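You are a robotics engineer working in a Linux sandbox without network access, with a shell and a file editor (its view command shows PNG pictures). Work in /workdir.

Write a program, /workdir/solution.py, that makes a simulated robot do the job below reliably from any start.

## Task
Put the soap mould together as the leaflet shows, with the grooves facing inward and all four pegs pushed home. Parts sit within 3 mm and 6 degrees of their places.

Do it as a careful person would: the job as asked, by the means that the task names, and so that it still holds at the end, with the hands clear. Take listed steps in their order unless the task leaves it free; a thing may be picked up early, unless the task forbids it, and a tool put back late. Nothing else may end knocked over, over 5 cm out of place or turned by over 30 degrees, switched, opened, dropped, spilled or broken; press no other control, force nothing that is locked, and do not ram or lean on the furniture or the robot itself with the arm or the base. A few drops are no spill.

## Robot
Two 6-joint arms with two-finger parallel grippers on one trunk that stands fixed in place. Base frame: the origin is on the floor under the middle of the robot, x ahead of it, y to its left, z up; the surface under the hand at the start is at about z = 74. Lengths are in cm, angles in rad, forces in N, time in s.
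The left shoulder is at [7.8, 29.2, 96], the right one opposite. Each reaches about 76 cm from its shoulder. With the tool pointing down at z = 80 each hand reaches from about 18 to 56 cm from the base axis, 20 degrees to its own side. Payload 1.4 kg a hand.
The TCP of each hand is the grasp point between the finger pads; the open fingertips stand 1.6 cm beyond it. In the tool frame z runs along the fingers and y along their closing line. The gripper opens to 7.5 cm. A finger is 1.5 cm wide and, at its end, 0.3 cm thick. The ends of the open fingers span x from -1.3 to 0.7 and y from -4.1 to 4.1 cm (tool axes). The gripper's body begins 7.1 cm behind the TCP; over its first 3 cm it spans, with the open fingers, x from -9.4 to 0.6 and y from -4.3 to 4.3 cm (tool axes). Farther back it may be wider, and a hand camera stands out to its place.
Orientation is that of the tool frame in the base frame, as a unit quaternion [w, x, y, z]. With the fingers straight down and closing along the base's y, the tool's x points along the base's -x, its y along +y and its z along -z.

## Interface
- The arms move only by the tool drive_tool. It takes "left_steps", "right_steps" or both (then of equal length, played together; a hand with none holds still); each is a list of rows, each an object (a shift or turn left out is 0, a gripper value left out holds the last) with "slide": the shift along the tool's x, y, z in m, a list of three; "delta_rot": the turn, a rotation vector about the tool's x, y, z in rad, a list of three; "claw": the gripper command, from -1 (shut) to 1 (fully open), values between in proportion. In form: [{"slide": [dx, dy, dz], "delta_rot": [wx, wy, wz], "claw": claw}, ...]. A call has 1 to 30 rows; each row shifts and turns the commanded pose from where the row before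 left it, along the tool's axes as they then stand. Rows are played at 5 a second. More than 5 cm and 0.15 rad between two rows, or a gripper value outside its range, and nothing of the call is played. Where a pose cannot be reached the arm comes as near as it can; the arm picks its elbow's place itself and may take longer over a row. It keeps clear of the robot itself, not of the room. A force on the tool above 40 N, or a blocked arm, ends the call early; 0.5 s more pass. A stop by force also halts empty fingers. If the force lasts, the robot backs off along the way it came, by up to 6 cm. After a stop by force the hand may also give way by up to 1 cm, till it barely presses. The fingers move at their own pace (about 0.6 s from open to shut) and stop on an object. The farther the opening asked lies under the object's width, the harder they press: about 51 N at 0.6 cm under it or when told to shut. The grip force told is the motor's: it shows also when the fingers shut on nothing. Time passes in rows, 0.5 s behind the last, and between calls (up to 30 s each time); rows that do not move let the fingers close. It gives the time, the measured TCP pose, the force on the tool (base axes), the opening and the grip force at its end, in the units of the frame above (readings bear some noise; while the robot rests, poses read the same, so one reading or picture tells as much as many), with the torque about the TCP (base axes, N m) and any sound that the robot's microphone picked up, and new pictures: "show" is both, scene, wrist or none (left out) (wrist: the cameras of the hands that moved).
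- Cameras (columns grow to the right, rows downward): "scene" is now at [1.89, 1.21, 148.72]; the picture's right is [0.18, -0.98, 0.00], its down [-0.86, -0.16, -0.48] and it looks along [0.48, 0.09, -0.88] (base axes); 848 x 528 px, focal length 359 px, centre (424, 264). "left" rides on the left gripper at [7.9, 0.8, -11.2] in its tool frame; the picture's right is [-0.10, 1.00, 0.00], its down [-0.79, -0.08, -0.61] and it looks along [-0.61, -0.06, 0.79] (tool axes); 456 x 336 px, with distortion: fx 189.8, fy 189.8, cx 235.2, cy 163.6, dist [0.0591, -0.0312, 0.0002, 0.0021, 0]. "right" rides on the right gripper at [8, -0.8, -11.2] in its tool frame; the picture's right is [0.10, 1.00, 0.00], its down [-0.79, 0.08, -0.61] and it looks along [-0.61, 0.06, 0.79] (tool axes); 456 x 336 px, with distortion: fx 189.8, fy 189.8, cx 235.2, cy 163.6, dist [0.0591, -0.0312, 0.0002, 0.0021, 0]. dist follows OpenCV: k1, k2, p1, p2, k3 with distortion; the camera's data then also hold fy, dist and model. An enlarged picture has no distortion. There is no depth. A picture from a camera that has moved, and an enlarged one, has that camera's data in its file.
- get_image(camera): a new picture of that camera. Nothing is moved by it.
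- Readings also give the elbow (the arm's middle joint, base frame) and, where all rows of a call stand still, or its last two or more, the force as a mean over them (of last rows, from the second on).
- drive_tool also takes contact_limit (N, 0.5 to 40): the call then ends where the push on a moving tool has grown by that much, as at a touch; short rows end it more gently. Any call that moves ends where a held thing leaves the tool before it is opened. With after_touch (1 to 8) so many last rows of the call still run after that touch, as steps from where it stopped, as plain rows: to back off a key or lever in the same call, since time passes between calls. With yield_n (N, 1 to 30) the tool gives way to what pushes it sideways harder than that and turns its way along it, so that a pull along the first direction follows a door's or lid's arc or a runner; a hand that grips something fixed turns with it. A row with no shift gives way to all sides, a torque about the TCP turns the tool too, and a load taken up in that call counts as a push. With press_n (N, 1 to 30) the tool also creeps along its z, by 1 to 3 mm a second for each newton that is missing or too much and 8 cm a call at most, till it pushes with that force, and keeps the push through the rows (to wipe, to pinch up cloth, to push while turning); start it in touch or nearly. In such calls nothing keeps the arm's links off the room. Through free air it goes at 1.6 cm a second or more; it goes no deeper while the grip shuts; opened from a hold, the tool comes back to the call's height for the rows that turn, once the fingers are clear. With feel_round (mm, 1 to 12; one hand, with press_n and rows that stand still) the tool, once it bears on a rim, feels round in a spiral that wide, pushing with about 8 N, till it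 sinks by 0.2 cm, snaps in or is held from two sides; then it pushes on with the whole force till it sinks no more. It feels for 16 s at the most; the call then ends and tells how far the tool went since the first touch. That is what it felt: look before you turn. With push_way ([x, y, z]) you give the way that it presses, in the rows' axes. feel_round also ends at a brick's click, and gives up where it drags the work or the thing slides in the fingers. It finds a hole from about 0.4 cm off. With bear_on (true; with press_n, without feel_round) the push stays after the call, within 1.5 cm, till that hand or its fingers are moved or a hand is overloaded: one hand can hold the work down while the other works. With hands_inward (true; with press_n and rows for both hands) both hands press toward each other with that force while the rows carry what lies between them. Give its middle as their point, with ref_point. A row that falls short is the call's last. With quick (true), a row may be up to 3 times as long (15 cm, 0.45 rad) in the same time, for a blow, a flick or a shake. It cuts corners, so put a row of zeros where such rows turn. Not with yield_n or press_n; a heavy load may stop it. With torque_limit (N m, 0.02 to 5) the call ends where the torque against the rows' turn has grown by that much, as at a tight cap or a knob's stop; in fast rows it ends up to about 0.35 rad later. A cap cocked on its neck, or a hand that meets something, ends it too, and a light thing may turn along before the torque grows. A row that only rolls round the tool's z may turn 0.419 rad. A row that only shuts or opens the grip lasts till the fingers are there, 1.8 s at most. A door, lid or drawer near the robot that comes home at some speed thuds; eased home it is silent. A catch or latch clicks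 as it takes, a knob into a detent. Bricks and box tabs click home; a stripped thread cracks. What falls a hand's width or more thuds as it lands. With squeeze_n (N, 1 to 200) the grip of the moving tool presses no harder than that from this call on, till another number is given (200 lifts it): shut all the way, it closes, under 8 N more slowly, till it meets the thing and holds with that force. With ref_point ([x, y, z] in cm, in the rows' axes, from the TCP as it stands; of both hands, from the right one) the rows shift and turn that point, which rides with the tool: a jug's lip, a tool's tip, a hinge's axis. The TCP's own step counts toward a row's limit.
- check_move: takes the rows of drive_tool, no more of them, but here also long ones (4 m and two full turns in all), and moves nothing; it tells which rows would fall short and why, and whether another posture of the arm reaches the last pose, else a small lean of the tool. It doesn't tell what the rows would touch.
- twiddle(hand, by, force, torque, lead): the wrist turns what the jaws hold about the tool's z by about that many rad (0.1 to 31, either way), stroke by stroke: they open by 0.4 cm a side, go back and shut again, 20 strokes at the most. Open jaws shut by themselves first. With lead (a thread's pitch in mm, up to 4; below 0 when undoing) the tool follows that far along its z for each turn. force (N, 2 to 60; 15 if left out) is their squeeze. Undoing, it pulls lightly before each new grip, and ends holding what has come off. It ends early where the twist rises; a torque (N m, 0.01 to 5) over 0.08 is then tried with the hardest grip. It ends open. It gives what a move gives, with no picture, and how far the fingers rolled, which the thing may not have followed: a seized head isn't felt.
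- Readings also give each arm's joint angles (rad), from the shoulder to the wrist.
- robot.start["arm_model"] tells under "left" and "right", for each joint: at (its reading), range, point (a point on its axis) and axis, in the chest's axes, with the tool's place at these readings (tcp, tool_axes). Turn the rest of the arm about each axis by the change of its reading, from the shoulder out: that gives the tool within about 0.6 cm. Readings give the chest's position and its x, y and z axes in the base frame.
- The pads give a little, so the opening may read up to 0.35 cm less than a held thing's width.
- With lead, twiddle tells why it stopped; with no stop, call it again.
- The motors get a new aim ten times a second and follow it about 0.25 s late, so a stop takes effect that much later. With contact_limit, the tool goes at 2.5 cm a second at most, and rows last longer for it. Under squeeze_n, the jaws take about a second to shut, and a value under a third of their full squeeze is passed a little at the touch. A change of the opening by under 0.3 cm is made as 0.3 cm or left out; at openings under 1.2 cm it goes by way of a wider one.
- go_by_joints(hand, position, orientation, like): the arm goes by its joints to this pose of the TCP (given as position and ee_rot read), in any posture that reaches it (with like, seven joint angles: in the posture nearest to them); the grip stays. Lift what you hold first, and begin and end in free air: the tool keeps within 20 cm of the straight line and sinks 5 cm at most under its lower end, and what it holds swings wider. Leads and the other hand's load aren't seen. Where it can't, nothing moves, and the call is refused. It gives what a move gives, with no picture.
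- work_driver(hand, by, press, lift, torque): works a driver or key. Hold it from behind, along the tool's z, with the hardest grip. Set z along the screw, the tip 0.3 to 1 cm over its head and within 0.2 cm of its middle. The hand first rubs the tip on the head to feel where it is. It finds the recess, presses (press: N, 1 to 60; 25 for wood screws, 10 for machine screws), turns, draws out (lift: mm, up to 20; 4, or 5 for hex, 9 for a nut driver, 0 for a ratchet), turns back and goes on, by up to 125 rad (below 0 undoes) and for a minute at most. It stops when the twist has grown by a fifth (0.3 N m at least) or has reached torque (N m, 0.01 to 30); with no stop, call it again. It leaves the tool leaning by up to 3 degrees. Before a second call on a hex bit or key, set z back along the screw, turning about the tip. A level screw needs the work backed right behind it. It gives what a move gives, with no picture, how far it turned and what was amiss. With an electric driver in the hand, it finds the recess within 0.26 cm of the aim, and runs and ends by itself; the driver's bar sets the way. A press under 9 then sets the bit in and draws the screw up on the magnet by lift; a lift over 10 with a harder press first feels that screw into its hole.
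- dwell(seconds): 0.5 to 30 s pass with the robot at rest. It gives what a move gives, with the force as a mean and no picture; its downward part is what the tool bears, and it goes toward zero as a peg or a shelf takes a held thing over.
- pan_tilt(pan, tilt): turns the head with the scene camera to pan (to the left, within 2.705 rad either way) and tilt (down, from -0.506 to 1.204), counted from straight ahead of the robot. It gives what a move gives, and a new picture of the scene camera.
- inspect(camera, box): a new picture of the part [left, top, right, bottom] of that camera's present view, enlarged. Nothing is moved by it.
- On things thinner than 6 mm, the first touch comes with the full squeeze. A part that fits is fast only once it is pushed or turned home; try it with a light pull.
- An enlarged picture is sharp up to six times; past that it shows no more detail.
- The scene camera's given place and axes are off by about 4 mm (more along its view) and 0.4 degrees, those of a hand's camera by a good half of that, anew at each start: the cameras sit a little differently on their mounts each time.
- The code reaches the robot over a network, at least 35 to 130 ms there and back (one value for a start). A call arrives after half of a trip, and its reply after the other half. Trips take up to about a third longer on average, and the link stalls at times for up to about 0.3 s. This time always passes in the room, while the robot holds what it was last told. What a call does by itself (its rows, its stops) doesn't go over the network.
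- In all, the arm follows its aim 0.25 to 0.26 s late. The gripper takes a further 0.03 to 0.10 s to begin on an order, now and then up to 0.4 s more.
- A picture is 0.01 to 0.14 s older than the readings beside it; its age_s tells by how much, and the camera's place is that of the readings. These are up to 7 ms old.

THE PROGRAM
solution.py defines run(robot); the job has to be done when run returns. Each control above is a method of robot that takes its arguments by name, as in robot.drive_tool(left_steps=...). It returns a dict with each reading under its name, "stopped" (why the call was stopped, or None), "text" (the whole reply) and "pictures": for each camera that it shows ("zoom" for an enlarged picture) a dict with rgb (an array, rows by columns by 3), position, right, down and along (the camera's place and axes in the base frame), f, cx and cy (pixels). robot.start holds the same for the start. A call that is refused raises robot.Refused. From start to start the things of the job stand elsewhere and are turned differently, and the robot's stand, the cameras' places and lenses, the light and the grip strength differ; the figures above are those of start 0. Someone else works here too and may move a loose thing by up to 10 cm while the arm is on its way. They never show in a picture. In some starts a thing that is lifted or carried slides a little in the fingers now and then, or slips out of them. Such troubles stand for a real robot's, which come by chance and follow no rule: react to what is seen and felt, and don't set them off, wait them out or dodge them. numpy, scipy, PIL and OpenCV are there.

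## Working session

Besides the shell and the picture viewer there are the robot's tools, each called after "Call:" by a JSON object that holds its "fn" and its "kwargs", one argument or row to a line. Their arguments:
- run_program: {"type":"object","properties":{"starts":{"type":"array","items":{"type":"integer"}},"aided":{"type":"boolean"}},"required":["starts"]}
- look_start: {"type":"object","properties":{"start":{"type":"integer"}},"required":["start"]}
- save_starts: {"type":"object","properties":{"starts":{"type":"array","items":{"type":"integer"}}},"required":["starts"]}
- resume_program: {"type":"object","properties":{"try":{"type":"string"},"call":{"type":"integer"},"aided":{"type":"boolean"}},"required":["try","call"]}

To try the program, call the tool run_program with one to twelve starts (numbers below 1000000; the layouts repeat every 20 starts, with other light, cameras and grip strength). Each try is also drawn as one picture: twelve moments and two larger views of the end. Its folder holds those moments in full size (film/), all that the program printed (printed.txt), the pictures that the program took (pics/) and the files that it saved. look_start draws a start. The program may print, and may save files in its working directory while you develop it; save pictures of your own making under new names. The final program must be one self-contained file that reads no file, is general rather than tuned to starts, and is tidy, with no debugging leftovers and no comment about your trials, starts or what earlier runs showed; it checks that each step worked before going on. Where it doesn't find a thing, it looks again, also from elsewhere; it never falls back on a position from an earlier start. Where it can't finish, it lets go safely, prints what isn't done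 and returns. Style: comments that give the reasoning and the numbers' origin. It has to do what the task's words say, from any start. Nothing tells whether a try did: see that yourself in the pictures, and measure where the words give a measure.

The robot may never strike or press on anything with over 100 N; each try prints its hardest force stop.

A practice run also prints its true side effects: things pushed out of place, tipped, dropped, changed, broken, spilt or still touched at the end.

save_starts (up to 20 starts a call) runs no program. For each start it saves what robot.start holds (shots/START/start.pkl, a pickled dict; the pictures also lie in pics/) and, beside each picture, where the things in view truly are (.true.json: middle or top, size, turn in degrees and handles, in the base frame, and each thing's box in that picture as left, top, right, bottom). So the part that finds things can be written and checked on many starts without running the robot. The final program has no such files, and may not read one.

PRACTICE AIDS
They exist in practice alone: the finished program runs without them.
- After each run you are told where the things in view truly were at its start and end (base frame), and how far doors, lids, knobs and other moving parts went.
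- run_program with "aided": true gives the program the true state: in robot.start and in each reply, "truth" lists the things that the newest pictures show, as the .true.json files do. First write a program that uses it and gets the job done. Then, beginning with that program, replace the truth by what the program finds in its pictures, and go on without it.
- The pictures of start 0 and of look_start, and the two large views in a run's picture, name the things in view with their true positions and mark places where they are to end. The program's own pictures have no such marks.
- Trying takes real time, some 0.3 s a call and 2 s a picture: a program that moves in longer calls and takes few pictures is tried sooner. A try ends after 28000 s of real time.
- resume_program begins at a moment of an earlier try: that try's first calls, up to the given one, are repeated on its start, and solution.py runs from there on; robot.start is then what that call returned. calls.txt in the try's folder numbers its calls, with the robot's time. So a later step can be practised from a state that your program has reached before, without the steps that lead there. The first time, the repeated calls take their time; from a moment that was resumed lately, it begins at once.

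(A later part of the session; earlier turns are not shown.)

```bash
cd /workdir && cat src/g_world.py
```

```text
# ---------------------------------------------------------------------------
# What is known of the table: the parts, the seats that can take them, and the
# looks that keep this up to date. The head stays still, so its camera is the
# reference for all places.
# ---------------------------------------------------------------------------

def flat_doubt(cm, deg):
    """Spreads of a thing that stands on a level face."""
    return doubt_of([cm, cm, 0.001], [0.01, 0.01, deg])


class Part(Node):
    def __init__(self, kind, number=None):
        super().__init__(kind if number is None else f"{kind} {number}", np.eye(4), SHAPES[kind])
        self.kind, self.seat, self.found, self.fallen = kind, None, False, False
        self.mishaps = collections.Counter()    # by arm and grip

    def doubt(self, cm, deg):
        """Spreads of a loose thing. One that has fallen over may also be tilted, most of all about its length."""
        return doubt_of(1.3 * cm, [2.5 * deg, deg, deg]) if self.fallen else flat_doubt(cm, deg)

    @property
    def plainness(self):
        """How plainly its edges show beside those of the other things; a peg is dark, round and mostly shaded."""
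        return 0.4 if self.kind == "peg" else 1.0

    @property
    def turns(self):
        """Turns about the upright axis that leave the part as it was."""
        return {"end board": [0.0], "side board": [0.0], "peg": np.arange(24) * 15 * DEG}.get(self.kind, [0.0, np.pi])


class Seat:
    """A place for one kind of part. Drawn out along `way` by `depth`, the part is just clear of it."""

    def __init__(self, name, kind, parent, local, depth=0.0, way=UP, holders=()):
        self.name, self.kind, self.parent, self.local = name, kind, parent, local
        self.depth, self.way, self.holders = depth, np.array(way, float), holders
        self.part, self.risk = None, 0.0

    @property
    def nominal(self):
        return self.local if self.parent is None else self.parent.pose @ self.local

    @property
    def pose(self):
        """The nominal pose, following the boards that hold the part wherever their play has put them."""
        T = self.nominal
        holders = [seat for seat in self.holders if seat.part is not None]
        if not holders:
            return T
        x = np.array([apply(inv(T), seat.nominal[:3, 3])[0] * (len(holders) > 1) for seat in holders])
        shifts = np.array([apply(inv(T) @ seat.part.pose @ inv(seat.nominal) @ T, [at, 0, 3]) - [at, 0, 3]
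                           for seat, at in zip(holders, x)])
        return T @ pose(shifts.mean(0) * [1, 1, 0], rot_z(shifts[:, 1] @ x / (x @ x + 1e-9)))

    @property
    def sideways(self):
        return not self.way[2]

    @property
    def approach(self):
        """Where a part comes down to before it enters. Side boards and pegs keep wide of what they have to pass."""
        passing = self.sideways or self.kind == "peg" and bool(self.holders)
        return self.way * (self.depth + 0.3) + ([0, -0.7, 0.4] if passing else [0, 0, 0.7])

    @property
    def slack(self):
        """How far short of home a part may seem. A side board must clear the peg holes; a divider sinks by its own
        weight, and is hard to measure once it is down in the mould."""
        return 0.17 if self.sideways else 0.45 if "divider" in self.kind else 0.25

    def short_by(self, part):
        """How far the farther end of a part is from home; a side board is judged at the height of its holes."""
        reach = 7.4 if part.kind == "end board" else part.shape.bounds[1, 0]
        ends = apply(inv(self.pose) @ part.pose, [[s * reach, 0, 2.5 * self.sideways] for s in BOTH])
        return (ends @ self.way).max()

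    def take(self, part):
        part.ride_on(self.parent)
        self.part, part.seat = part, self

    def release(self):
        self.part.ride_on(None)
        self.part.seat = None
        self.part = None


def mould_seats(base):
    """The seats of the mould, step by step as on the leaflet."""
    def seat(kind, x, y, z, quarters, depth, holders=(), way=UP):
        return Seat(f"{kind} at ({x:.0f}, {y:.0f})", kind, base, pose([x, y, z], rot_z(quarters * np.pi / 2)),
                    depth, way, holders)

    floor = BASE_TOP - POCKET_DEPTH
    ends = [seat("end board", s * END_X, 0, floor, s, POCKET_DEPTH) for s in BOTH]
    sides = [seat("side board", 0, s * SIDE_Y, BASE_TOP, 1 + s, 3.6, ends, way=[0, -1, 0]) for s in BOTH]
    pegs = [seat("peg", s * END_X, t * PEG_Y, BASE_TOP, 1 + t, TENON_TOP - POCKET_DEPTH, [end])
            for s, end in zip(BOTH, ends) for t in BOTH]
    longs = [seat("long divider", 0, y, BASE_TOP, 0, 5.0, ends) for y in LONG_Y]
    shorts = [seat("short divider", x, 0, BASE_TOP, 1, 5.0, sides) for x in SHORT_X]
    battens = [seat("batten", 0, s * DOWEL_Y, floor + 5.58, 0, 1.62, ends) for s in BOTH]
    return [ends, sides, pegs, longs, shorts, battens]


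# The level faces by which each thing is looked for: length, width, height above the table, material, and where
# the thing's own frame may lie relative to the face. Racks show best by the dividers in them.
CUES = {
    "base": [(33, 23, BASE_TOP, RED_WOOD, [pose()])],
    "long rack": [(24.6, 0.5, RACK_FLOOR + 5, WHITE, [pose([0, -y, 0]) for y in LONG_SLOTS]),
                  (14, 7.4, 1.95, RACK_WOOD, [pose()])],
    "short rack": [(15.4, 0.5, RACK_FLOOR + 5, WHITE, [pose([0, -y, 0]) for y in SHORT_SLOTS]),
                   (14.3, 10, 1.95, RACK_WOOD, [pose(R=rot_z(np.pi / 2))])],
    "side board": [(31, 1.4, 5, BROWN_WOOD, [pose()])],
    "end board": [(22, 1.8, 4.8, PALE_WOOD, [pose()]), (14.8, 1.8, 5.58, PALE_WOOD, [pose()])],
    "batten": [(29, 2, 1.3, DARK_WOOD, [pose()])],
    "peg block": [(14, 3.6, BLOCK_TOP, RACK_WOOD, [pose(R=rot_z(np.pi / 2))])],
}
# Where the grooves of a board notch its top: places along it, distance from the middle, height.
NOTCHES = {"end board": (LONG_Y, 0.7, 5.58), "side board": (SHORT_X, 0.5, 5.0)}


def groove_sign(board, views):
    """Positive where the notches show on the side on which the board's pose has them, else negative."""
    places, y, z = NOTCHES[board.kind]
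    marked = np.zeros(2)
    for view in views:
        for k, side in enumerate(BOTH):
            points = [[[x + along, side * y, z] for along in (-0.8, 0, 0.8)] for x in places]
            uv = view.pixels(apply(board.pose, points))[0]
            if view.shows(uv).all():
                before, notch, after = np.moveaxis(tint_of(view.colours(uv)) * [1, 3, 2], 1, 0)
                marked[k] += np.minimum(*np.linalg.norm([notch - before, notch - after], axis=2)).mean()
    return (marked[1] - marked[0]) / (marked.sum() + 0.05)


class World:
    HEAD = 0.12, 1.0        # pan and tilt from which the whole table shows
    TILES = [(x, y, 77) for x in (35, 66) for y in (-32, 15, 62)]
    BORNE_OUT, PLAIN = 0.3, 0.45    # in its true place a thing has a support of 0.4 to 0.7, in a false one under 0.25

    def __init__(self, robot):
        self.robot = robot
        self.arms = [Arm(robot, side) for side in ("left", "right")]
        self.base = Part("base")
        self.stands = [Part(kind) for kind in ("long rack", "short rack", "peg block")]
        self.steps = mould_seats(self.base)
        self.parts = [Part(step[0].kind, k + 1) for step in self.steps for k in range(len(step))]
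        self.slots = []
        for stand, kind, slots, floor, depth in zip(
                self.stands, ("long divider", "short divider", "peg"), (LONG_SLOTS, SHORT_SLOTS, SHORT_SLOTS),
                (RACK_FLOOR, RACK_FLOOR, BLOCK_FLOOR), (1.95, 1.95, BLOCK_TOP)):
            for y, part in zip(slots, self.of_kind(kind)):
                self.slots.append(Seat(f"{stand.kind} at {y:.0f}", kind, stand, pose([0, y, floor]), depth - floor))
                part.pose = self.slots[-1].pose
                self.slots[-1].take(part)
        self.head = self.picture = self.table = self.map = None
        self.from_edge = self.from_other = np.full((1, 1), 99.0)
        self.levelled = False

    def of_kind(self, kind):
        return [part for part in self.parts if part.kind == kind]

    def group(self, thing):
        """A thing and all that rides on it."""
        return [other for other in [self.base] + self.stands + self.parts if thing in other.chain()]

    def play_in(self, thing, share=1.0):
        """Doubts about the parts in a stand. Its slots are 2.4 mm too wide, so a jolt leaves a divider leaning by 10
        degrees; its holes let a peg lean by 6."""
        return {part: share * (doubt_of([0.07, 0.07, 0.02], [3, 3, 0.01]) if part.kind == "peg" else
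                               doubt_of([0.15, 0.08, 0.02], [6, 0.1, 0.4]))
                for part in self.parts if part.parent is thing and thing in self.stands}

    def holder(self, thing):
        """The arm that holds a thing, if any."""
        return next((arm for arm in self.arms if arm.hand in thing.chain()), None)

    def things(self):
        """All parts and stands whose places are known."""
        return [thing for thing in [self.base] + self.stands + self.parts
                if self.holder(thing) or thing.chain()[-1].found]

    def bodies(self):
        return self.things() + [node for arm in self.arms for node in arm.body]

    # -- pictures -----------------------------------------------------------

    def turn_head(self):
        self.picture = self.robot.pan_tilt(pan=self.HEAD[0], tilt=self.HEAD[1])["pictures"]["scene"]
        self.head = Node("head camera", camera_pose(self.picture))
        view = View(self.picture, self.head, None, self.bare)
        view.measure_table()
        self.table = view.table

    def _enlarge(self, name, picture, camera, point, zoom):
        height, width = picture["rgb"].shape[:2]
        half = np.array([width, height]) / (2 * zoom)
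        local = apply(inv(camera.pose), point)
        middle = local[:2] / max(local[2], 1) * picture["f"] + [picture["cx"], picture["cy"]]
        middle = np.clip(middle, half, [width, height] - half)
        box = np.r_[middle - half, middle + half].round().astype(int).tolist()
        return self.robot.inspect(camera=name, box=box)["pictures"]["zoom"]

    def head_view(self, point, f):
        """An enlarged picture from the head, centred on a point, with about this focal length."""
        picture = self._enlarge("scene", self.picture, self.head, point, min(f / self.picture["f"], 6))
        camera = Node("zoom", inv(camera_pose(self.picture)) @ camera_pose(picture), parent=self.head)
        view = View(picture, camera, self.table, self.bare)
        view.measure_table()
        return view

    def hand_view(self, arm, point=(0, 0, 0), zoom=1.0):
        picture = self._enlarge(arm.side, arm.picture, arm.camera, point, zoom)
        camera = Node("zoom", inv(arm.reading @ arm.mount) @ camera_pose(picture), parent=arm.camera)
        view = View(picture, camera, arm.table, self.bare)
        if zoom == 1:
            view.measure_table()
            arm.table = view.table
        return view

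    # -- surveys ------------------------------------------------------------

    def fit_alone(self, thing, views, cm, deg, starts=1):
        """Fit a loose thing, with what rides on it. Returns its support and the number of its visible marks."""
        group = self.group(thing)
        views = [view for view in views if view.shows(view.pixels(thing.pose[:3, 3])[0], 10)]
        if not views:
            return 0.0, 0
        others = [other for other in self.bodies() if other not in group]
        # Until the head camera's place is refined, the table may seem a few millimetres too high or low.
        doubt = thing.doubt(cm, deg) if self.levelled else doubt_of([cm, cm, 0.3], [0.3, 0.3, deg])
        fit = Fit(views, group, group + others, {thing: doubt, **self.play_in(thing)}, starts, rounds=3, spacing=7)
        support, count = fit.support()
        return support * min(count / (30 * thing.plainness), 1) / thing.plainness**0.5, count

    def overlaps(self, thing):
        """Whether a thing in its present pose would be inside another one."""
        core = apply(thing.pose, thing.shape.bounds.mean(0) + np.outer(np.linspace(-0.3, 0.3, 7), [1, 0, 0])
                     * np.ptp(thing.shape.bounds, axis=0))
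        return any(other.shape.gap(apply(inv(other.pose), core)).min() < 0.2
                   for other in self.things() if thing not in other.chain())

    def search_standing(self, thing, table_map):
        """Look for a thing all over the table, among the places that no other thing takes up. Returns its support."""
        group = self.group(thing)
        best, kept = 0.0, [node.local for node in group]
        last, thing.fallen = kept, False
        for *face, frames in CUES.get(thing.kind, []):
            tried = 0
            for place in table_map.rectangles(*face):
                if best > self.PLAIN or tried > 5:
                    break
                for frame in frames:
                    for node, local in zip(group, last):
                        node.local = local
                    # What rides on a thing tells its ends apart; it will not have been turned right round.
                    thing.pose = min((place @ pose(R=rot_z(turn)) @ frame for turn in thing.turns),
                                     key=lambda T: apart(T, thing.pose)[1])
                    if not self.overlaps(thing):
                        tried += 1 / len(frames)
                        support, _ = self.fit_alone(thing, table_map.views, 0.6, 1.5, starts=12)
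                        if support > best and not self.overlaps(thing):
                            best, kept = support, [node.local for node in group]
        for node, local in zip(group, kept):
            node.local = local
        if thing.kind in NOTCHES and groove_sign(thing, table_map.views) < 0:
            thing.pose = thing.pose @ pose(R=rot_z(np.pi))
        return best

    def search_fallen(self, part, table_map):
        """Try a part in every attitude where its colour shows unaccounted for. Returns its support."""
        part.fallen, last = True, part.pose
        obstacles, eye = Obstacles(self, [part]), table_map.views[0].camera.pose[:3, 3]
        middle, length = part.shape.bounds.mean(0), np.ptp(part.shape.bounds, axis=0).max()
        attitudes = [rot_y(np.pi / 2)] if part.kind == "peg" else [rot_x(roll) for roll in np.arange(0, 360, 30) * DEG]

        def rated(T, cm, deg, starts):
            part.pose = T
            support, count = self.fit_alone(part, table_map.views, cm, deg, starts)
            # A board's plain back matches its grooved face too, so it is the sum of what is borne out that counts.
            merit = (support - 0.2) * count * (1 - 0.02 * apart(last, part.pose)[1])
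            return merit * (obstacles.room_for_part(part.pose, part.shape) > -0.8), support, part.pose

        def rested(T):
            # One camera tells distance badly, but a part has to rest on something. In a wrong attitude it would be
            # pushed up on to its neighbours, so it is also tried on the table.
            lowest, clear = obstacles.rests(T, part.shape, eye)
            return [clear, lowest] if clear[2, 3] - lowest[2, 3] > 1.5 else [clear]

        found = [(0.0, 0.0, last)]
        for place, shown in table_map.patches(part.shape.material, self.bodies(), self.bare)[:3]:
            if 0.35 * length < shown and max(support for _, support, _ in found) < self.PLAIN:
                # Either end may be hidden.
                shifts = [0] if shown > length - 2 else np.array(BOTH) * (length - shown) / 2
                found += [rated(T, 0.7, 3.5, 12) for shift, turn, R in itertools.product(shifts, (0, np.pi), attitudes)
                          for T in rested(place @ pose([shift, 0, 0], rot_z(turn) @ R) @ pose(-middle))]
        found = [rated(T, 0.4, 2, 20) for _, _, first in sorted(found, key=lambda entry: -entry[0])[:5] for T in rested(first)]
        log("fallen", *[f"{m:.0f}/{s:.2f}/{T[2, 3]:.1f}" for m, s, T in found])
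        merit, support, T = max(found, key=lambda entry: entry[0])
        part.pose = min(rested(T), key=lambda rest: abs(rest[2, 3] - T[2, 3]))
        # Among so many attitudes one always matches a few edges by chance.
        return support if merit > 16 * part.plainness**2 else 0.0

    def search_seats(self, part, views):
        """Look for a part in the empty seats of its kind, where it may have fallen back in. Returns whether it has."""
        last = part.pose
        for seat in self.slots + sum(self.steps, []):
            if seat.kind == part.kind and seat.part is None and seat.parent.found:
                part.pose = seat.pose
                seat.take(part)
                doubt = self.play_in(seat.parent).get(part, doubt_of(0.1, 1))
                support, count = Fit(views, [part], self.bodies(), {part: doubt}, starts=20).support()
                log("in seat?", seat.name, support, count)
                if support > self.BORNE_OUT * part.plainness**0.5 and count > 10:
                    return True
                seat.release()
        part.pose = last
        return False

    def search(self, thing, table_map):
        last = thing.pose
        support = self.search_standing(thing, table_map)
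        if support < self.PLAIN and thing in self.parts and self.from_edge.size > 1:
            standing, thing.pose = thing.pose, last
            fallen = self.search_fallen(thing, table_map)
            if fallen < support + 0.05:
                thing.pose, thing.fallen = standing, False
            support = max(support, fallen)
            if support < self.PLAIN and self.search_seats(thing, table_map.views):
                support, thing.fallen = 1.0, False
        thing.found = support > self.BORNE_OUT
        if not thing.found:
            thing.pose = last
        log("search", thing.name, support, thing.fallen, thing.pose[:3, 3], yaw_of(thing.pose) / DEG, tilt_of(thing.pose) / DEG)

    def search_all(self, table_map):
        for thing in self.loose():
            if not thing.found:
                self.search(thing, table_map)

    def lose(self, part):
        """The part is not where it was thought to be."""
        if part.seat is not None:
            part.seat.release()
        part.ride_on(None)
        part.found = False

    def loose(self):
        """The things that stand on the table by themselves, the large ones first."""
        things = [thing for thing in [self.base] + self.stands + self.parts if thing.parent is None]
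        return sorted(things, key=lambda thing: [*CUES, thing.kind].index(thing.kind))

    def survey(self):
        """Find everything anew that is no longer in its last known place. The arms must be out of the way."""
        self.map = TableMap([self.head_view(point, 1100) for point in self.TILES])
        for thing in self.loose():
            thing.found = thing.found and self.fit_alone(thing, self.map.views, 0.3, 1, starts=8)[0] > self.BORNE_OUT
        self.search_all(self.map)
        if not self.levelled:
            self.level()
            self.search_all(self.map)
            self.chart()
        elif all(thing.found for thing in self.loose()):
            self.chart()

    def examine(self):
        """Measure the mounted parts one by one. Those that are gone leave their seats; returns those not home."""
        mounted, proud = self.group(self.base)[1:], []
        views = [self.head_view(apply(self.base.pose, [s * 7.5, t * 5.5, 5]), 2200)
                 for s, t in itertools.product(BOTH, BOTH) if mounted]
        self.fit_alone(self.base, views, 0.1, 0.4)
        for part in mounted:
            seat = part.seat
            part.pose = seat.pose
            doubt = doubt_of([0.07, 0.3, 0.02], [1, 0.1, 1]) if seat.sideways else doubt_of([0.06, 0.05, 0.3], [0.7, 1, 0.2])
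            for share in (1, 4):
                # The wide search is only for a part that the narrow one does not find.
                support, count = Fit(views, [part], self.bodies(), {part: doubt * share}, starts=20 * share).support()
                if support > 0.2 * part.plainness:
                    break
            log("examined", part.name, support, count, seat.short_by(part), own_step(seat.pose, part.pose))
            if support < 0.15 * part.plainness and count > 10:
                # It may only be hard to see; it counts as gone if it shows somewhere else.
                self.lose(part)
                self.search(part, self.map)
                if not part.found:
                    part.pose = seat.pose
                    seat.take(part)
            elif seat.short_by(part) > np.clip(seat.slack, 0.2, 0.3):
                proud.append(part)
        return proud

    def level(self):
        """Everything stands on the table, which fixes the head camera's height and lean."""
        found = [thing for thing in self.loose() if thing.found]
        if len(found) < 4:
            raise Trouble("too few of the parts show on the table")
        eye = self.head.pose[:3, 3]
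        for thing in found:
            p = thing.pose[:3, 3]
            thing.pose = pose(eye + (p - eye) * (TABLE_Z - eye[2]) / (p[2] - eye[2]), rot_z(yaw_of(thing.pose)))
        doubts = {thing: flat_doubt(0.5, 1) for thing in found}
        Fit(self.map.views, self.things(), self.bodies(), {self.head: doubt_of(0.4, 0.4), **doubts}, rounds=5)
        self.map.layers.clear()
        self.levelled = True

    def chart(self):
        """Chart the table top in cells of 1 cm: how far each is from its edge and from things that are no parts."""
        step = self.map.PX
        xy = self.map.xy[::step, ::step]
        tint = cv2.blur(self.map.tints(0), (step, step))[::step, ::step]
        green = (abs(tint - [-0.3, 0, 0]) < [0.55, 0.085, 0.12]).all(-1) & self.map.tints(0)[::step, ::step].any(-1)
        eye = self.head.pose[:3, 3]
        rays = unit(np.dstack([xy, np.full(xy.shape[:2], TABLE_Z)]).reshape(-1, 3) - eye)
        hidden = look_along(eye, rays, self.bodies())[1].reshape(green.shape)
        parts = ((hidden != TABLE) & (hidden != ROBOT)).astype(np.uint8)
        # The table's legs are green too, but narrow.
        top = cv2.morphologyEx(green | cv2.dilate(parts, np.ones((3, 3))), cv2.MORPH_OPEN, np.ones((9, 9)),
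                               borderValue=0)
        _, labels, sizes, _ = cv2.connectedComponentsWithStats(top)
        outline = cv2.convexHull(np.argwhere(labels == 1 + sizes[1:, -1].argmax())[:, ::-1])
        top = cv2.fillConvexPoly(np.zeros_like(top), outline, 1)
        bare = cv2.medianBlur(green.astype(np.uint8), 3)
        other = top & (1 - cv2.dilate(bare | (hidden != TABLE), np.ones((3, 3))))
        other = cv2.dilate(cv2.medianBlur(other, 3), np.ones((3, 3)))
        self.from_edge, self.from_other = (cv2.distanceTransform(free, cv2.DIST_L2, 5) for free in (top, 1 - other))

    def bare(self, points):
        return (self.charted(self.from_edge, points) > 0) & (self.charted(self.from_other, points) > 0)

    def charted(self, chart, points):
        cell = np.clip((points[..., :2] - TableMap.LOW).round().astype(int), 0, np.array(chart.shape) - 1)
        return chart[cell[..., 0], cell[..., 1]]
```

```bash
cd /workdir && cat src/h_plan.py
```

```text
# ---------------------------------------------------------------------------
# Planning: which arm takes a part with which grip, and where the part is set
# down on the way if no one grip serves at both ends.
# ---------------------------------------------------------------------------

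SAFE_Z = TABLE_Z + 11.2     # hands travel above this; the pegs of the finished mould end 9.2 cm above the table
TRUNK_X = 14.5              # check_move shows that the robot holds a low hand back 1 cm nearer than this


class Grip:
    """The hand's pose in a part's frame. `point` of the part comes to lie at `pad` of the tool; `room` is left
    between the part and each open finger. The hand comes from above when the part is turned by `lying`."""

    def __init__(self, point, heading, pitch, width, cost, room=0.7, pad=(-0.3, 0, 0.6), rough=False, lying=None):
        self.flat, self.attitude = lying is not None, np.eye(3) if lying is None else lying
        R = self.attitude.T @ downward(heading, pitch * DEG)
        self.pose, self.pad = pose(point - R @ pad, R), pad
        self.width, self.opening, self.rough = width, width + 2 * room, rough
        self.name = f"{'flat ' * self.flat}at {point[0]:.0f}, heading {heading / DEG:.0f}, pitch {pitch}"
        # At a pitch of 10 degrees the wrist is right above the fingertips, and a push bends it least.
        self.cost = cost + ((pitch - 10) / 25) ** 2


def backed_off(T, share=1.0):
    """Where an open hand waits before it takes the pose T: its tips are then a centimetre above the part."""
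    up_between_fingers = UP - T[..., :3, 1] * T[..., 2, 1, None]
    return shifted(T, share * (up_between_fingers * 1.2 - T[..., :3, 2] * 2.0))


def tips_below_pad(pitch):
    """How far the lowest corner of the fingertips lies below a grip's usual pad point."""
    return np.cos(pitch * DEG) + max(0.97 * np.sin(pitch * DEG), -0.09 * np.sin(pitch * DEG))


def hand_shapes(T, opening):
    return [(T, PALM)] + [(T @ pose([0, s * opening / 2, 0]), FINGERS[s]) for s in BOTH]


def gap_between(these, those):
    """Least distance between two lists of (pose, shape)."""
    return min(b.gap(apply(inv(B) @ A, a.points)).min()
               for one, other in ((these, those), (those, these)) for A, a in one for B, b in other)


@functools.lru_cache
def grips_for(kind):
    pitches = range(-20, 46, 5)
    if kind == "peg":
        # When a peg is home, the side board's top is at 5.0 of its height; the fingertips stay 0.55 cm above that.
        return [Grip([0, 0, 5.55 + tips_below_pad(pitch)], 0, pitch, 1.6, 0, room=1.0) for pitch in range(0, 51, 5)]
    (_, _, _), (_, half, top) = SHAPES[kind].bounds
    top, span = {"end board": (5.58, 4), "short divider": (5, 1.2), "long divider": (5, 6)}.get(kind, (top, 10))
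    grips = []
    for heading in [0, np.pi] if kind in NOTCHES else [0]:
        for x, pitch in itertools.product(np.linspace(-span, span, 5 if span < 5 else 11), pitches):
            # A batten is so low that the fingertips have to be kept 0.25 cm above its underside.
            grips.append(Grip([x, 0, max(top - 0.9, tips_below_pad(pitch) + 0.25)], heading, pitch, 2 * half,
                              (x / 4) ** 2, room=1.2 if "divider" in kind else 0.7))
    if kind == "end board":
        # A dowel can be taken from any side, and so at full stretch. That is only to bring the board nearer.
        for s, heading, pitch in itertools.product(BOTH, np.arange(0, 360, 15) * DEG, (30, 40, 45, 50)):
            grips.append(Grip([s * DOWEL_Y, 0, 6.45], heading, pitch, 0.84, 6, pad=(0.1, 0, 1.15), rough=True))
    return grips


# Where a lying part offers two parallel faces to the pads: place along it, and their heights in the upright part.
FLAT_SPOTS = {
    "end board": [(x, 0, 5.58) for x in (-2.5, 0, 2.5)] + [(s * 9.6, 2.1, TENON_TOP) for s in BOTH],
    "side board": [(x, 0, 5) for x in range(-14, 15, 2)],
    "long divider": [(x, 0, 5) for x in (-9.8, -4.9, 0, 4.9, 9.8)],
    "short divider": [(x, 0, 5) for x in (-6, -4.5, 0, 4.5, 6)],
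    "batten": [(x, 0, 1.3) for x in range(-12, 13, 3)],
}


@functools.lru_cache
def flat_grips_for(kind):
    """Grips on a part that lies on its side."""
    shape, grips = SHAPES[kind], []
    for heading, pitch in itertools.product((0, np.pi), range(-30, 46, 15)):
        if kind == "peg":
            # The shank lies 0.6 cm above the table, and the fingertips have to reach past its middle.
            grips += [Grip([0.45 - tips_below_pad(pitch), 0, z], heading, pitch, 0.85, (pitch / 15) ** 2,
                           lying=rot_y(np.pi / 2)) for z in (2.0, 3.0)]
            continue
        half = shape.bounds[1, 1]
        above = tips_below_pad(pitch) + min(0.5 * half, 0.25) - half
        grips += [Grip([x, face * above, (low + high) / 2], heading, pitch, high - low,
                       (x / 5) ** 2 + (pitch / 60 / half) ** 2, room=0.55, lying=rot_x(face * np.pi / 2))
                  for face in BOTH for x, low, high in FLAT_SPOTS[kind]]
    return [grip for grip in grips if gap_between(hand_shapes(grip.pose, grip.width + 0.5), [(np.eye(4), shape)]) > 0.15]


class Obstacles:
    """Things that a hand or its load must keep clear of; with `built`, also the mould as it will stand."""

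    def __init__(self, world, without=(), built=False):
        self.world = world
        if built:
            without = list(without) + [part for part in world.parts if part.kind != "batten"]
        self.things = [(inv((thing.seat or thing).pose), thing.shape) for thing in world.things() if thing not in without]
        if built:
            self.things += [(inv(seat.nominal), SHAPES[seat.kind]) for step in world.steps[:-1] for seat in step]
        self.points = np.vstack([apply(np.linalg.inv(T), shape.points) for T, shape in self.things])

    def gap(self, points):
        """Least distance of the points from the things and the table."""
        least = points[:, 2].min() - TABLE_Z
        for T, shape in self.things:
            own = apply(T, points)
            near = own[((own > shape.bounds[0] - 2) & (own < shape.bounds[1] + 2)).all(1)]
            least = shape.gap(near).min(initial=least)
        return least

    def room_for_hand(self, T, opening):
        """Clearance of a hand, the space between its fingers included. The rough palm needs 0.5 cm more."""
        own = apply(inv(T), self.points)
        own = own[(abs(own[:, 1]) < 7) & (own[:, 2] < 3) & (abs(own[:, 0]) < 12)]
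        folded = np.c_[own[:, 0], np.maximum(abs(own[:, 1]) - opening / 2, 0.14), own[:, 2]]
        tips = FINGERS[1].vertices + [0, opening / 2, 0]
        tips, palm = apply(T, np.vstack([tips, tips * [1, -1, 1]])), apply(T, PALM.vertices)
        outline = np.vstack([tips, palm])
        from_other = self.world.charted(self.world.from_other, outline[outline[:, 2] < TABLE_Z + 20]).min(initial=9)
        return min(FINGERS[1].gap(folded).min(initial=9), PALM.gap(own[own[:, 2] < -3]).min(initial=9) - 0.5,
                   self.gap(tips), self.gap(palm) - 0.5, from_other - 0.5, palm[:, 0].min() - TRUNK_X)

    def lets_in(self, T, opening, margin):
        """Whether a hand can come down to T. Heights are known better than places, so it is tried a little higher."""
        return all(self.room_for_hand(at, opening) > margin
                   for at in (shifted(T, UP * max(margin - 0.05, 0)), backed_off(T, 0.5), backed_off(T)))

    def room_for_part(self, T, shape):
        own = apply(inv(T), self.points)
        near = own[((own > shape.bounds[0] - 2) & (own < shape.bounds[1] + 2)).all(1)]
        return min(shape.gap(near).min(initial=9), self.gap(apply(T, shape.points)))

    def rests(self, T, shape, eye):
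        """T moved along the line of sight from eye: down to the table, and from there up until the shape is clear."""
        sight = eye - apply(T, shape.bounds.mean(0))
        sight /= sight[2]
        lowest = shifted(T, sight * (TABLE_Z - apply(T, shape.vertices)[:, 2].min()))
        places = (shifted(lowest, sight * rise) for rise in np.arange(0, 9, 0.2))
        return lowest, next((place for place in places if self.room_for_part(place, shape) > -0.15), T)


def spare_seats(world, part):
    """Free places where a part stands safely for a while. Dividers and pegs need a slot or a hole."""
    if part.kind in CUES:
        return free_places(world, part)
    return [seat for seat in world.slots + sum(world.steps, [])
            if seat.kind == part.kind and seat.part is None and seat.parent.found]


def free_places(world, part):
    """Places with room for a part on the table; an end board may also stand on the middle of the base."""
    low, high = part.shape.bounds
    line = np.outer(np.linspace(low[0], high[0], 15), [1, 0, 0])
    others = np.vstack([apply(thing.pose, thing.shape.points) for thing in world.things()
                        if thing not in (part, world.base)])
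    tree, to_base, seats = cKDTree(others[:, :2]), inv(world.base.pose), []
    for x, y, yaw in itertools.product(range(24, 62, 3), range(-45, 66, 3), np.arange(0, 360, 30) * DEG):
        T = pose([x, y, TABLE_Z], rot_z(yaw))
        points = apply(T, line)
        on_base = abs(apply(to_base, points))[:, :2]
        if part.kind == "end board" and (on_base[2:-2] < [END_X - 2.5, 8]).all():
            T[2, 3] += BASE_TOP
        elif (on_base < [16.5 + 2.5, 11.5 + 2.5]).all(1).any() or world.charted(world.from_edge, points).min() < 2.5:
            continue
        if world.charted(world.from_other, points).min() > 4 and tree.query(points[:, :2])[0].min() > 3:
            seats.append(Seat(f"a free place at ({x}, {y})", part.kind, None, T))
            # A board that topples may slide on for some 10 cm.
            seats[-1].risk = max(10 - world.charted(world.from_edge, points).min(), 0) / 3
    return seats


def strain(margin):
    """The cost of a pose whose joints are this far from their ends."""
    return np.where(margin > 0.03, (np.maximum(0.35 - margin, 0) / 0.17) ** 2, np.inf)


Hop = collections.namedtuple("Hop", "part arm grip start seat turn cost")


class Planner:
    """Finds the cheapest way for a part into a seat. Costs stand for awkwardness: grips off the middle, a leaning
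    hand, joints near their ends, and every setting down, the more so near the table's edge."""

    HOP_COST = 4.0

    def __init__(self, world, part, goal, margin=0.4, built=False):
        self.world, self.part, self.margin = world, part, margin
        self.obstacles = Obstacles(world, [part], built)
        held = [(arm, arm.grip) for arm in world.arms if arm.load is part]
        self.holds = held + [(arm, grip) for arm in world.arms for grip in grips_for(part.kind)]
        here = part.seat or Seat("its place", part.kind, None, part.pose)
        self.seats, self.costs, self.checked = [], np.zeros((0, len(part.turns), len(self.holds))), set()
        self._add([here, goal])
        if held:
            self.start_with(0)

    def start_with(self, hold):
        """The part is already in this hold, so the first hop has to do with it."""
        self.costs[0] = np.inf
        self.costs[0, 0, hold] = 0
        self.checked.add((0, 0, hold))

    def _add(self, seats):
        turns = np.array([pose(R=rot_z(turn)) for turn in self.part.turns])
        places = np.array([seat.pose for seat in seats])
        drawn = np.array([T[:3, :3] @ seat.approach for T, seat in zip(places, seats)]) * 1.1
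        costs, risks = np.zeros((len(seats), len(turns), len(self.holds))), np.array([[seat.risk] for seat in seats])
        for k, (arm, grip) in enumerate(self.holds):
            hands = places[:, None] @ turns @ grip.pose
            margin = np.min([joint_margin(arm.model.joints_for(T))
                             for T in (hands, shifted(hands, drawn[:, None]), backed_off(hands))], axis=0)
            costs[..., k] = strain(margin) + risks + grip.cost / 2 + self.part.mishaps[arm, grip.name]
            costs[[grip.flat or grip.rough and seat.depth > 0 for seat in seats], :, k] = np.inf
        self.seats, self.costs = self.seats + seats, np.concatenate([self.costs, costs])

    def _clear(self, seat, turn, hold):
        grip, seat = self.holds[hold][1], self.seats[seat]
        T = seat.pose @ pose(R=rot_z(self.part.turns[turn])) @ grip.pose
        if PALM.gap(apply(inv(grip.pose), self.part.shape.points)).min() < 0.8:
            return False
        return self.obstacles.lets_in(T, grip.opening, self.margin)

    def _cheapest(self):
        """Cost and stops (seat, turn, hold) of the cheapest route from the first seat to the second."""
        turn, cost = self.costs.argmin(1), self.costs.min(1)
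        reached = np.where(np.arange(len(cost)) == 0, 0.0, np.inf)
        routes, best = [[]] * len(cost), (np.inf, [])
        for _ in range(3):
            taken = reached[:, None] + cost
            source = taken.argmin(0)
            brought = taken.min(0) + cost + self.HOP_COST
            hold, reached = brought.argmin(1), brought.min(1)
            routes = [routes[source[h]] + [(source[h], turn[source[h], h], h), (s, turn[s, h], h)]
                      for s, h in enumerate(hold)]
            best = min(best, (reached[1], routes[1]), key=lambda found: found[0])
        return best

    def _solve(self):
        while True:
            total, stops = self._cheapest()
            if total == np.inf:
                return total, []
            blocked = [stop for stop in stops if stop not in self.checked and not self._clear(*stop)]
            if not blocked:
                return total, stops
            self.checked.update(set(stops) - set(blocked))
            self.costs[tuple(np.transpose(blocked))] = np.inf

    def route(self, relays=True):
        """The hops of the best route, each with the cost of the whole; none if there is no way."""
        total, stops = self._solve()
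        if relays and total > 2.5 * self.HOP_COST and len(self.seats) == 2:
            spare = [seat for seat in spare_seats(self.world, self.part) if seat is not self.seats[1]]
            if spare:
                self._add(spare)
                total, stops = self._solve()
        return [Hop(self.part, *self.holds[hold], self.part.turns[first], self.seats[seat], self.part.turns[last], total)
                for (_, first, hold), (seat, last, _) in zip(stops[::2], stops[1::2])]


class Handover:
    """No one grip both picks a lying part up and stands it on its edge. So one hand takes it across its height and
    holds it out, upright or leaning, and the other takes it from there by its top."""

    WAIT = 3.5          # the empty hand comes and leaves by a pose backed off this many times as far as usual

    def __init__(self, world, part, goal, margin):
        self.world, self.part, self.margin = world, part, margin
        lean = rot_y if part.kind == "peg" else rot_x
        self.places = np.array([pose([x, y, TABLE_Z + z], rot_z(yaw * DEG) @ lean(tilt * DEG)) for x, y, z, yaw, tilt
                                in itertools.product((35, 41, 47), (-12, 0, 12), (18, 24), range(0, 360, 15), range(-60, 61, 15))])
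        self.planner = Planner(world, part, goal, margin)
        self.give = self.take = self.place = None

    def _strain(self, arm, hands):
        joints = [arm.model.joints_for(T) for T in (hands, backed_off(hands, self.WAIT))]
        return strain(np.minimum(*map(joint_margin, joints)))

    def _picks(self, arm):
        """The best few grips, with their costs, in which the arm can pick the part up."""
        if any(other.load is self.part for other in self.world.arms):
            return [(0.0, arm.grip)] if arm.load is self.part else []
        rated = []
        for grip in flat_grips_for(self.part.kind):
            T = self.part.pose @ grip.pose
            margin = joint_margin(arm.model.joints_for(np.array([T, backed_off(T)]))).min()
            cost = strain(margin) + grip.cost / 2 + self.part.mishaps[arm, grip.name]
            if cost < np.inf and self.planner.obstacles.lets_in(T, grip.opening, self.margin):
                rated.append((cost, grip))
        return sorted(rated, key=lambda pick: pick[0])[:12]

    def _options(self):
        """Pairs of holds that meet at some place, with their cost and that of each place."""
        for giver, taker in itertools.permutations(self.world.arms):
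            gives = [(cost + self._strain(giver, self.places @ grip.pose), grip) for cost, grip in self._picks(giver)]
            for hold, (arm, grip) in enumerate(self.planner.holds):
                if gives and arm is taker and not grip.rough and grip.cost < 4:
                    for turn in self.part.turns:
                        taking = self._strain(taker, self.places @ pose(R=rot_z(turn)) @ grip.pose)
                        taking += grip.cost + self.part.mishaps[arm, grip.name]
                        for giving, flat in gives:
                            best = np.argpartition(giving + taking, 6)[:6]
                            yield ((giving + taking)[best].min(), Hop(self.part, giver, flat, 0, None, 0, 0), hold, turn,
                                   sorted(best, key=lambda k: giving[k] + taking[k]))

    def _passes(self, hop, place, others):
        """Whether a hand keeps clear of the others, and of the table, on its way between a grip and its rest."""
        T = place @ pose(R=rot_z(hop.start)) @ hop.grip.pose
        model, opening = hop.arm.model, hop.grip.opening
        waiting = model.joints_for(backed_off(T, self.WAIT))
        near = [backed_off(T, share) for share in (0, 1, 2)]
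        far = [model.pose_at(q) for q in np.linspace(waiting, hop.arm.resting, 14)]
        return (joint_margin(waiting) > 0.03
                and all((apply(at, PALM.vertices).min(0) > [TRUNK_X + 3, -99, SAFE_Z + 1]).all() for at in (T, far[0]))
                and all(gap_between(hand_shapes(at, opening), others[1:]) > 1.0 for at in near)
                and all(gap_between(hand_shapes(at, opening), others) > 2.5 for at in far))

    def plan(self):
        """Choose both grips and the meeting place. Returns whether there is a way."""
        usable = functools.lru_cache(lambda hold: self.planner.start_with(hold) or bool(self.planner.route()))
        for cost, give, hold, turn, places in sorted(self._options(), key=lambda option: option[0])[:1500]:
            take = Hop(self.part, *self.planner.holds[hold], turn, None, 0, cost)

            def shapes(hop, place):
                return [(place, self.part.shape)] + hand_shapes(place @ pose(R=rot_z(hop.start)) @ hop.grip.pose, hop.grip.opening)

            if cost < np.inf and gap_between(shapes(give, np.eye(4))[1:], shapes(take, np.eye(4))[1:]) > 1.0 and usable(hold):
                for place in self.places[places]:
                    if self._passes(give, place, shapes(take, place)) and self._passes(take, place, shapes(give, place)):
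                        self.give, self.take, self.place = give, take, place
                        return True
        return False


class Pull:
    """Draws a low thing nearer that is out of a grip's reach: the open fingers, which reach farther when they lean
    outward, go down behind its long side and come back. The hand is at `along` of that side. Rolled by a quarter
    turn and shut, it guides the thing less well, but reaches 3 cm farther and keeps its camera off the table."""

    BEHIND = 0.9        # between the fingers and the thing when they go down
    TIP_HEIGHT = 0.45

    def __init__(self, thing, arm, along, pitch, roll):
        self.thing, self.arm, self.along, self.pitch, self.roll = thing, arm, along, pitch * DEG, roll
        self.opening, self.distance = 0.0 if roll else FULL_OPENING, 0.0
        self.side = np.sign(apply(inv(thing.pose), ARM_ROOT[arm.side])[1])

    @property
    def way(self):
        return self.thing.pose[:3, 1] * self.side

    def hand(self, drawn=0.0):
        """The hand's pose when the fingers have come this far beyond their first touch."""
        _, half, height = self.thing.shape.bounds[1]
        R = downward(np.arctan2(self.way[1], self.way[0]), self.pitch) @ rot_z(self.roll * np.pi / 2)
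        corner = [0.14, -0.45 * self.roll] if self.roll else [FINGER_FRONT, 0]
        behind = half + (height - self.TIP_HEIGHT) * np.tan(self.pitch) - drawn
        tip = apply(self.thing.pose, [self.along, -self.side * behind, self.TIP_HEIGHT])
        return pose(tip - R @ [*corner, FINGER_SECTIONS[0][0]], R)

    def outcome(self, drawn):
        """Where the thing slides to. Pulled off its middle it also turns, against friction that acts on average a
        quarter of its length from the middle."""
        lever = np.sign(self.along) * max(abs(self.along) - self.opening / 2, 0)
        spread = (self.thing.shape.bounds[1, 0] / 2) ** 2
        T = self.thing.pose
        return nudged(T, np.r_[self.way * spread, 0, 0, self.side * lever] * drawn / (spread + lever**2))

    def extend(self, world, most):
        """Find how far the thing can be drawn. Returns that distance."""
        for_hand, for_thing = Obstacles(world), Obstacles(world, world.group(self.thing))
        start = self.hand(-self.BEHIND)
        if joint_margin(self.arm.model.joints_for(np.array([start, shifted(start, UP * 3)]))).min() < 0.06 \
                or for_hand.room_for_hand(start, self.opening) < 0.25:
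            return 0.0
        for drawn in np.arange(1, most + 0.1, 0.5):
            hand, T = self.hand(drawn), shifted(self.outcome(drawn), UP)
            if joint_margin(self.arm.model.joints_for(hand)) < 0.06 or for_thing.room_for_hand(hand, self.opening) < 0.25 \
                    or for_thing.room_for_part(T, self.thing.shape) < 0.7 \
                    or world.charted(world.from_edge, apply(T, self.thing.shape.vertices)).min() < 1:
                break
            self.distance = drawn
        return self.distance


def pulls_for(world, thing, most):
    """For each arm, place along the thing and roll, the most upright pull that is worth while."""
    places, rolls = ([0], [0]) if thing is world.base else ([-12, -9, -6, 0, 6, 9, 12], [0, -1, 1])
    found = []
    for arm, along, roll in itertools.product(world.arms, places, rolls):
        pulls = (Pull(thing, arm, along, pitch, roll) for pitch in range(15, 56, 5))
        found += itertools.islice((pull for pull in pulls if pull.extend(world, most) >= 2), 1)
    return found
```

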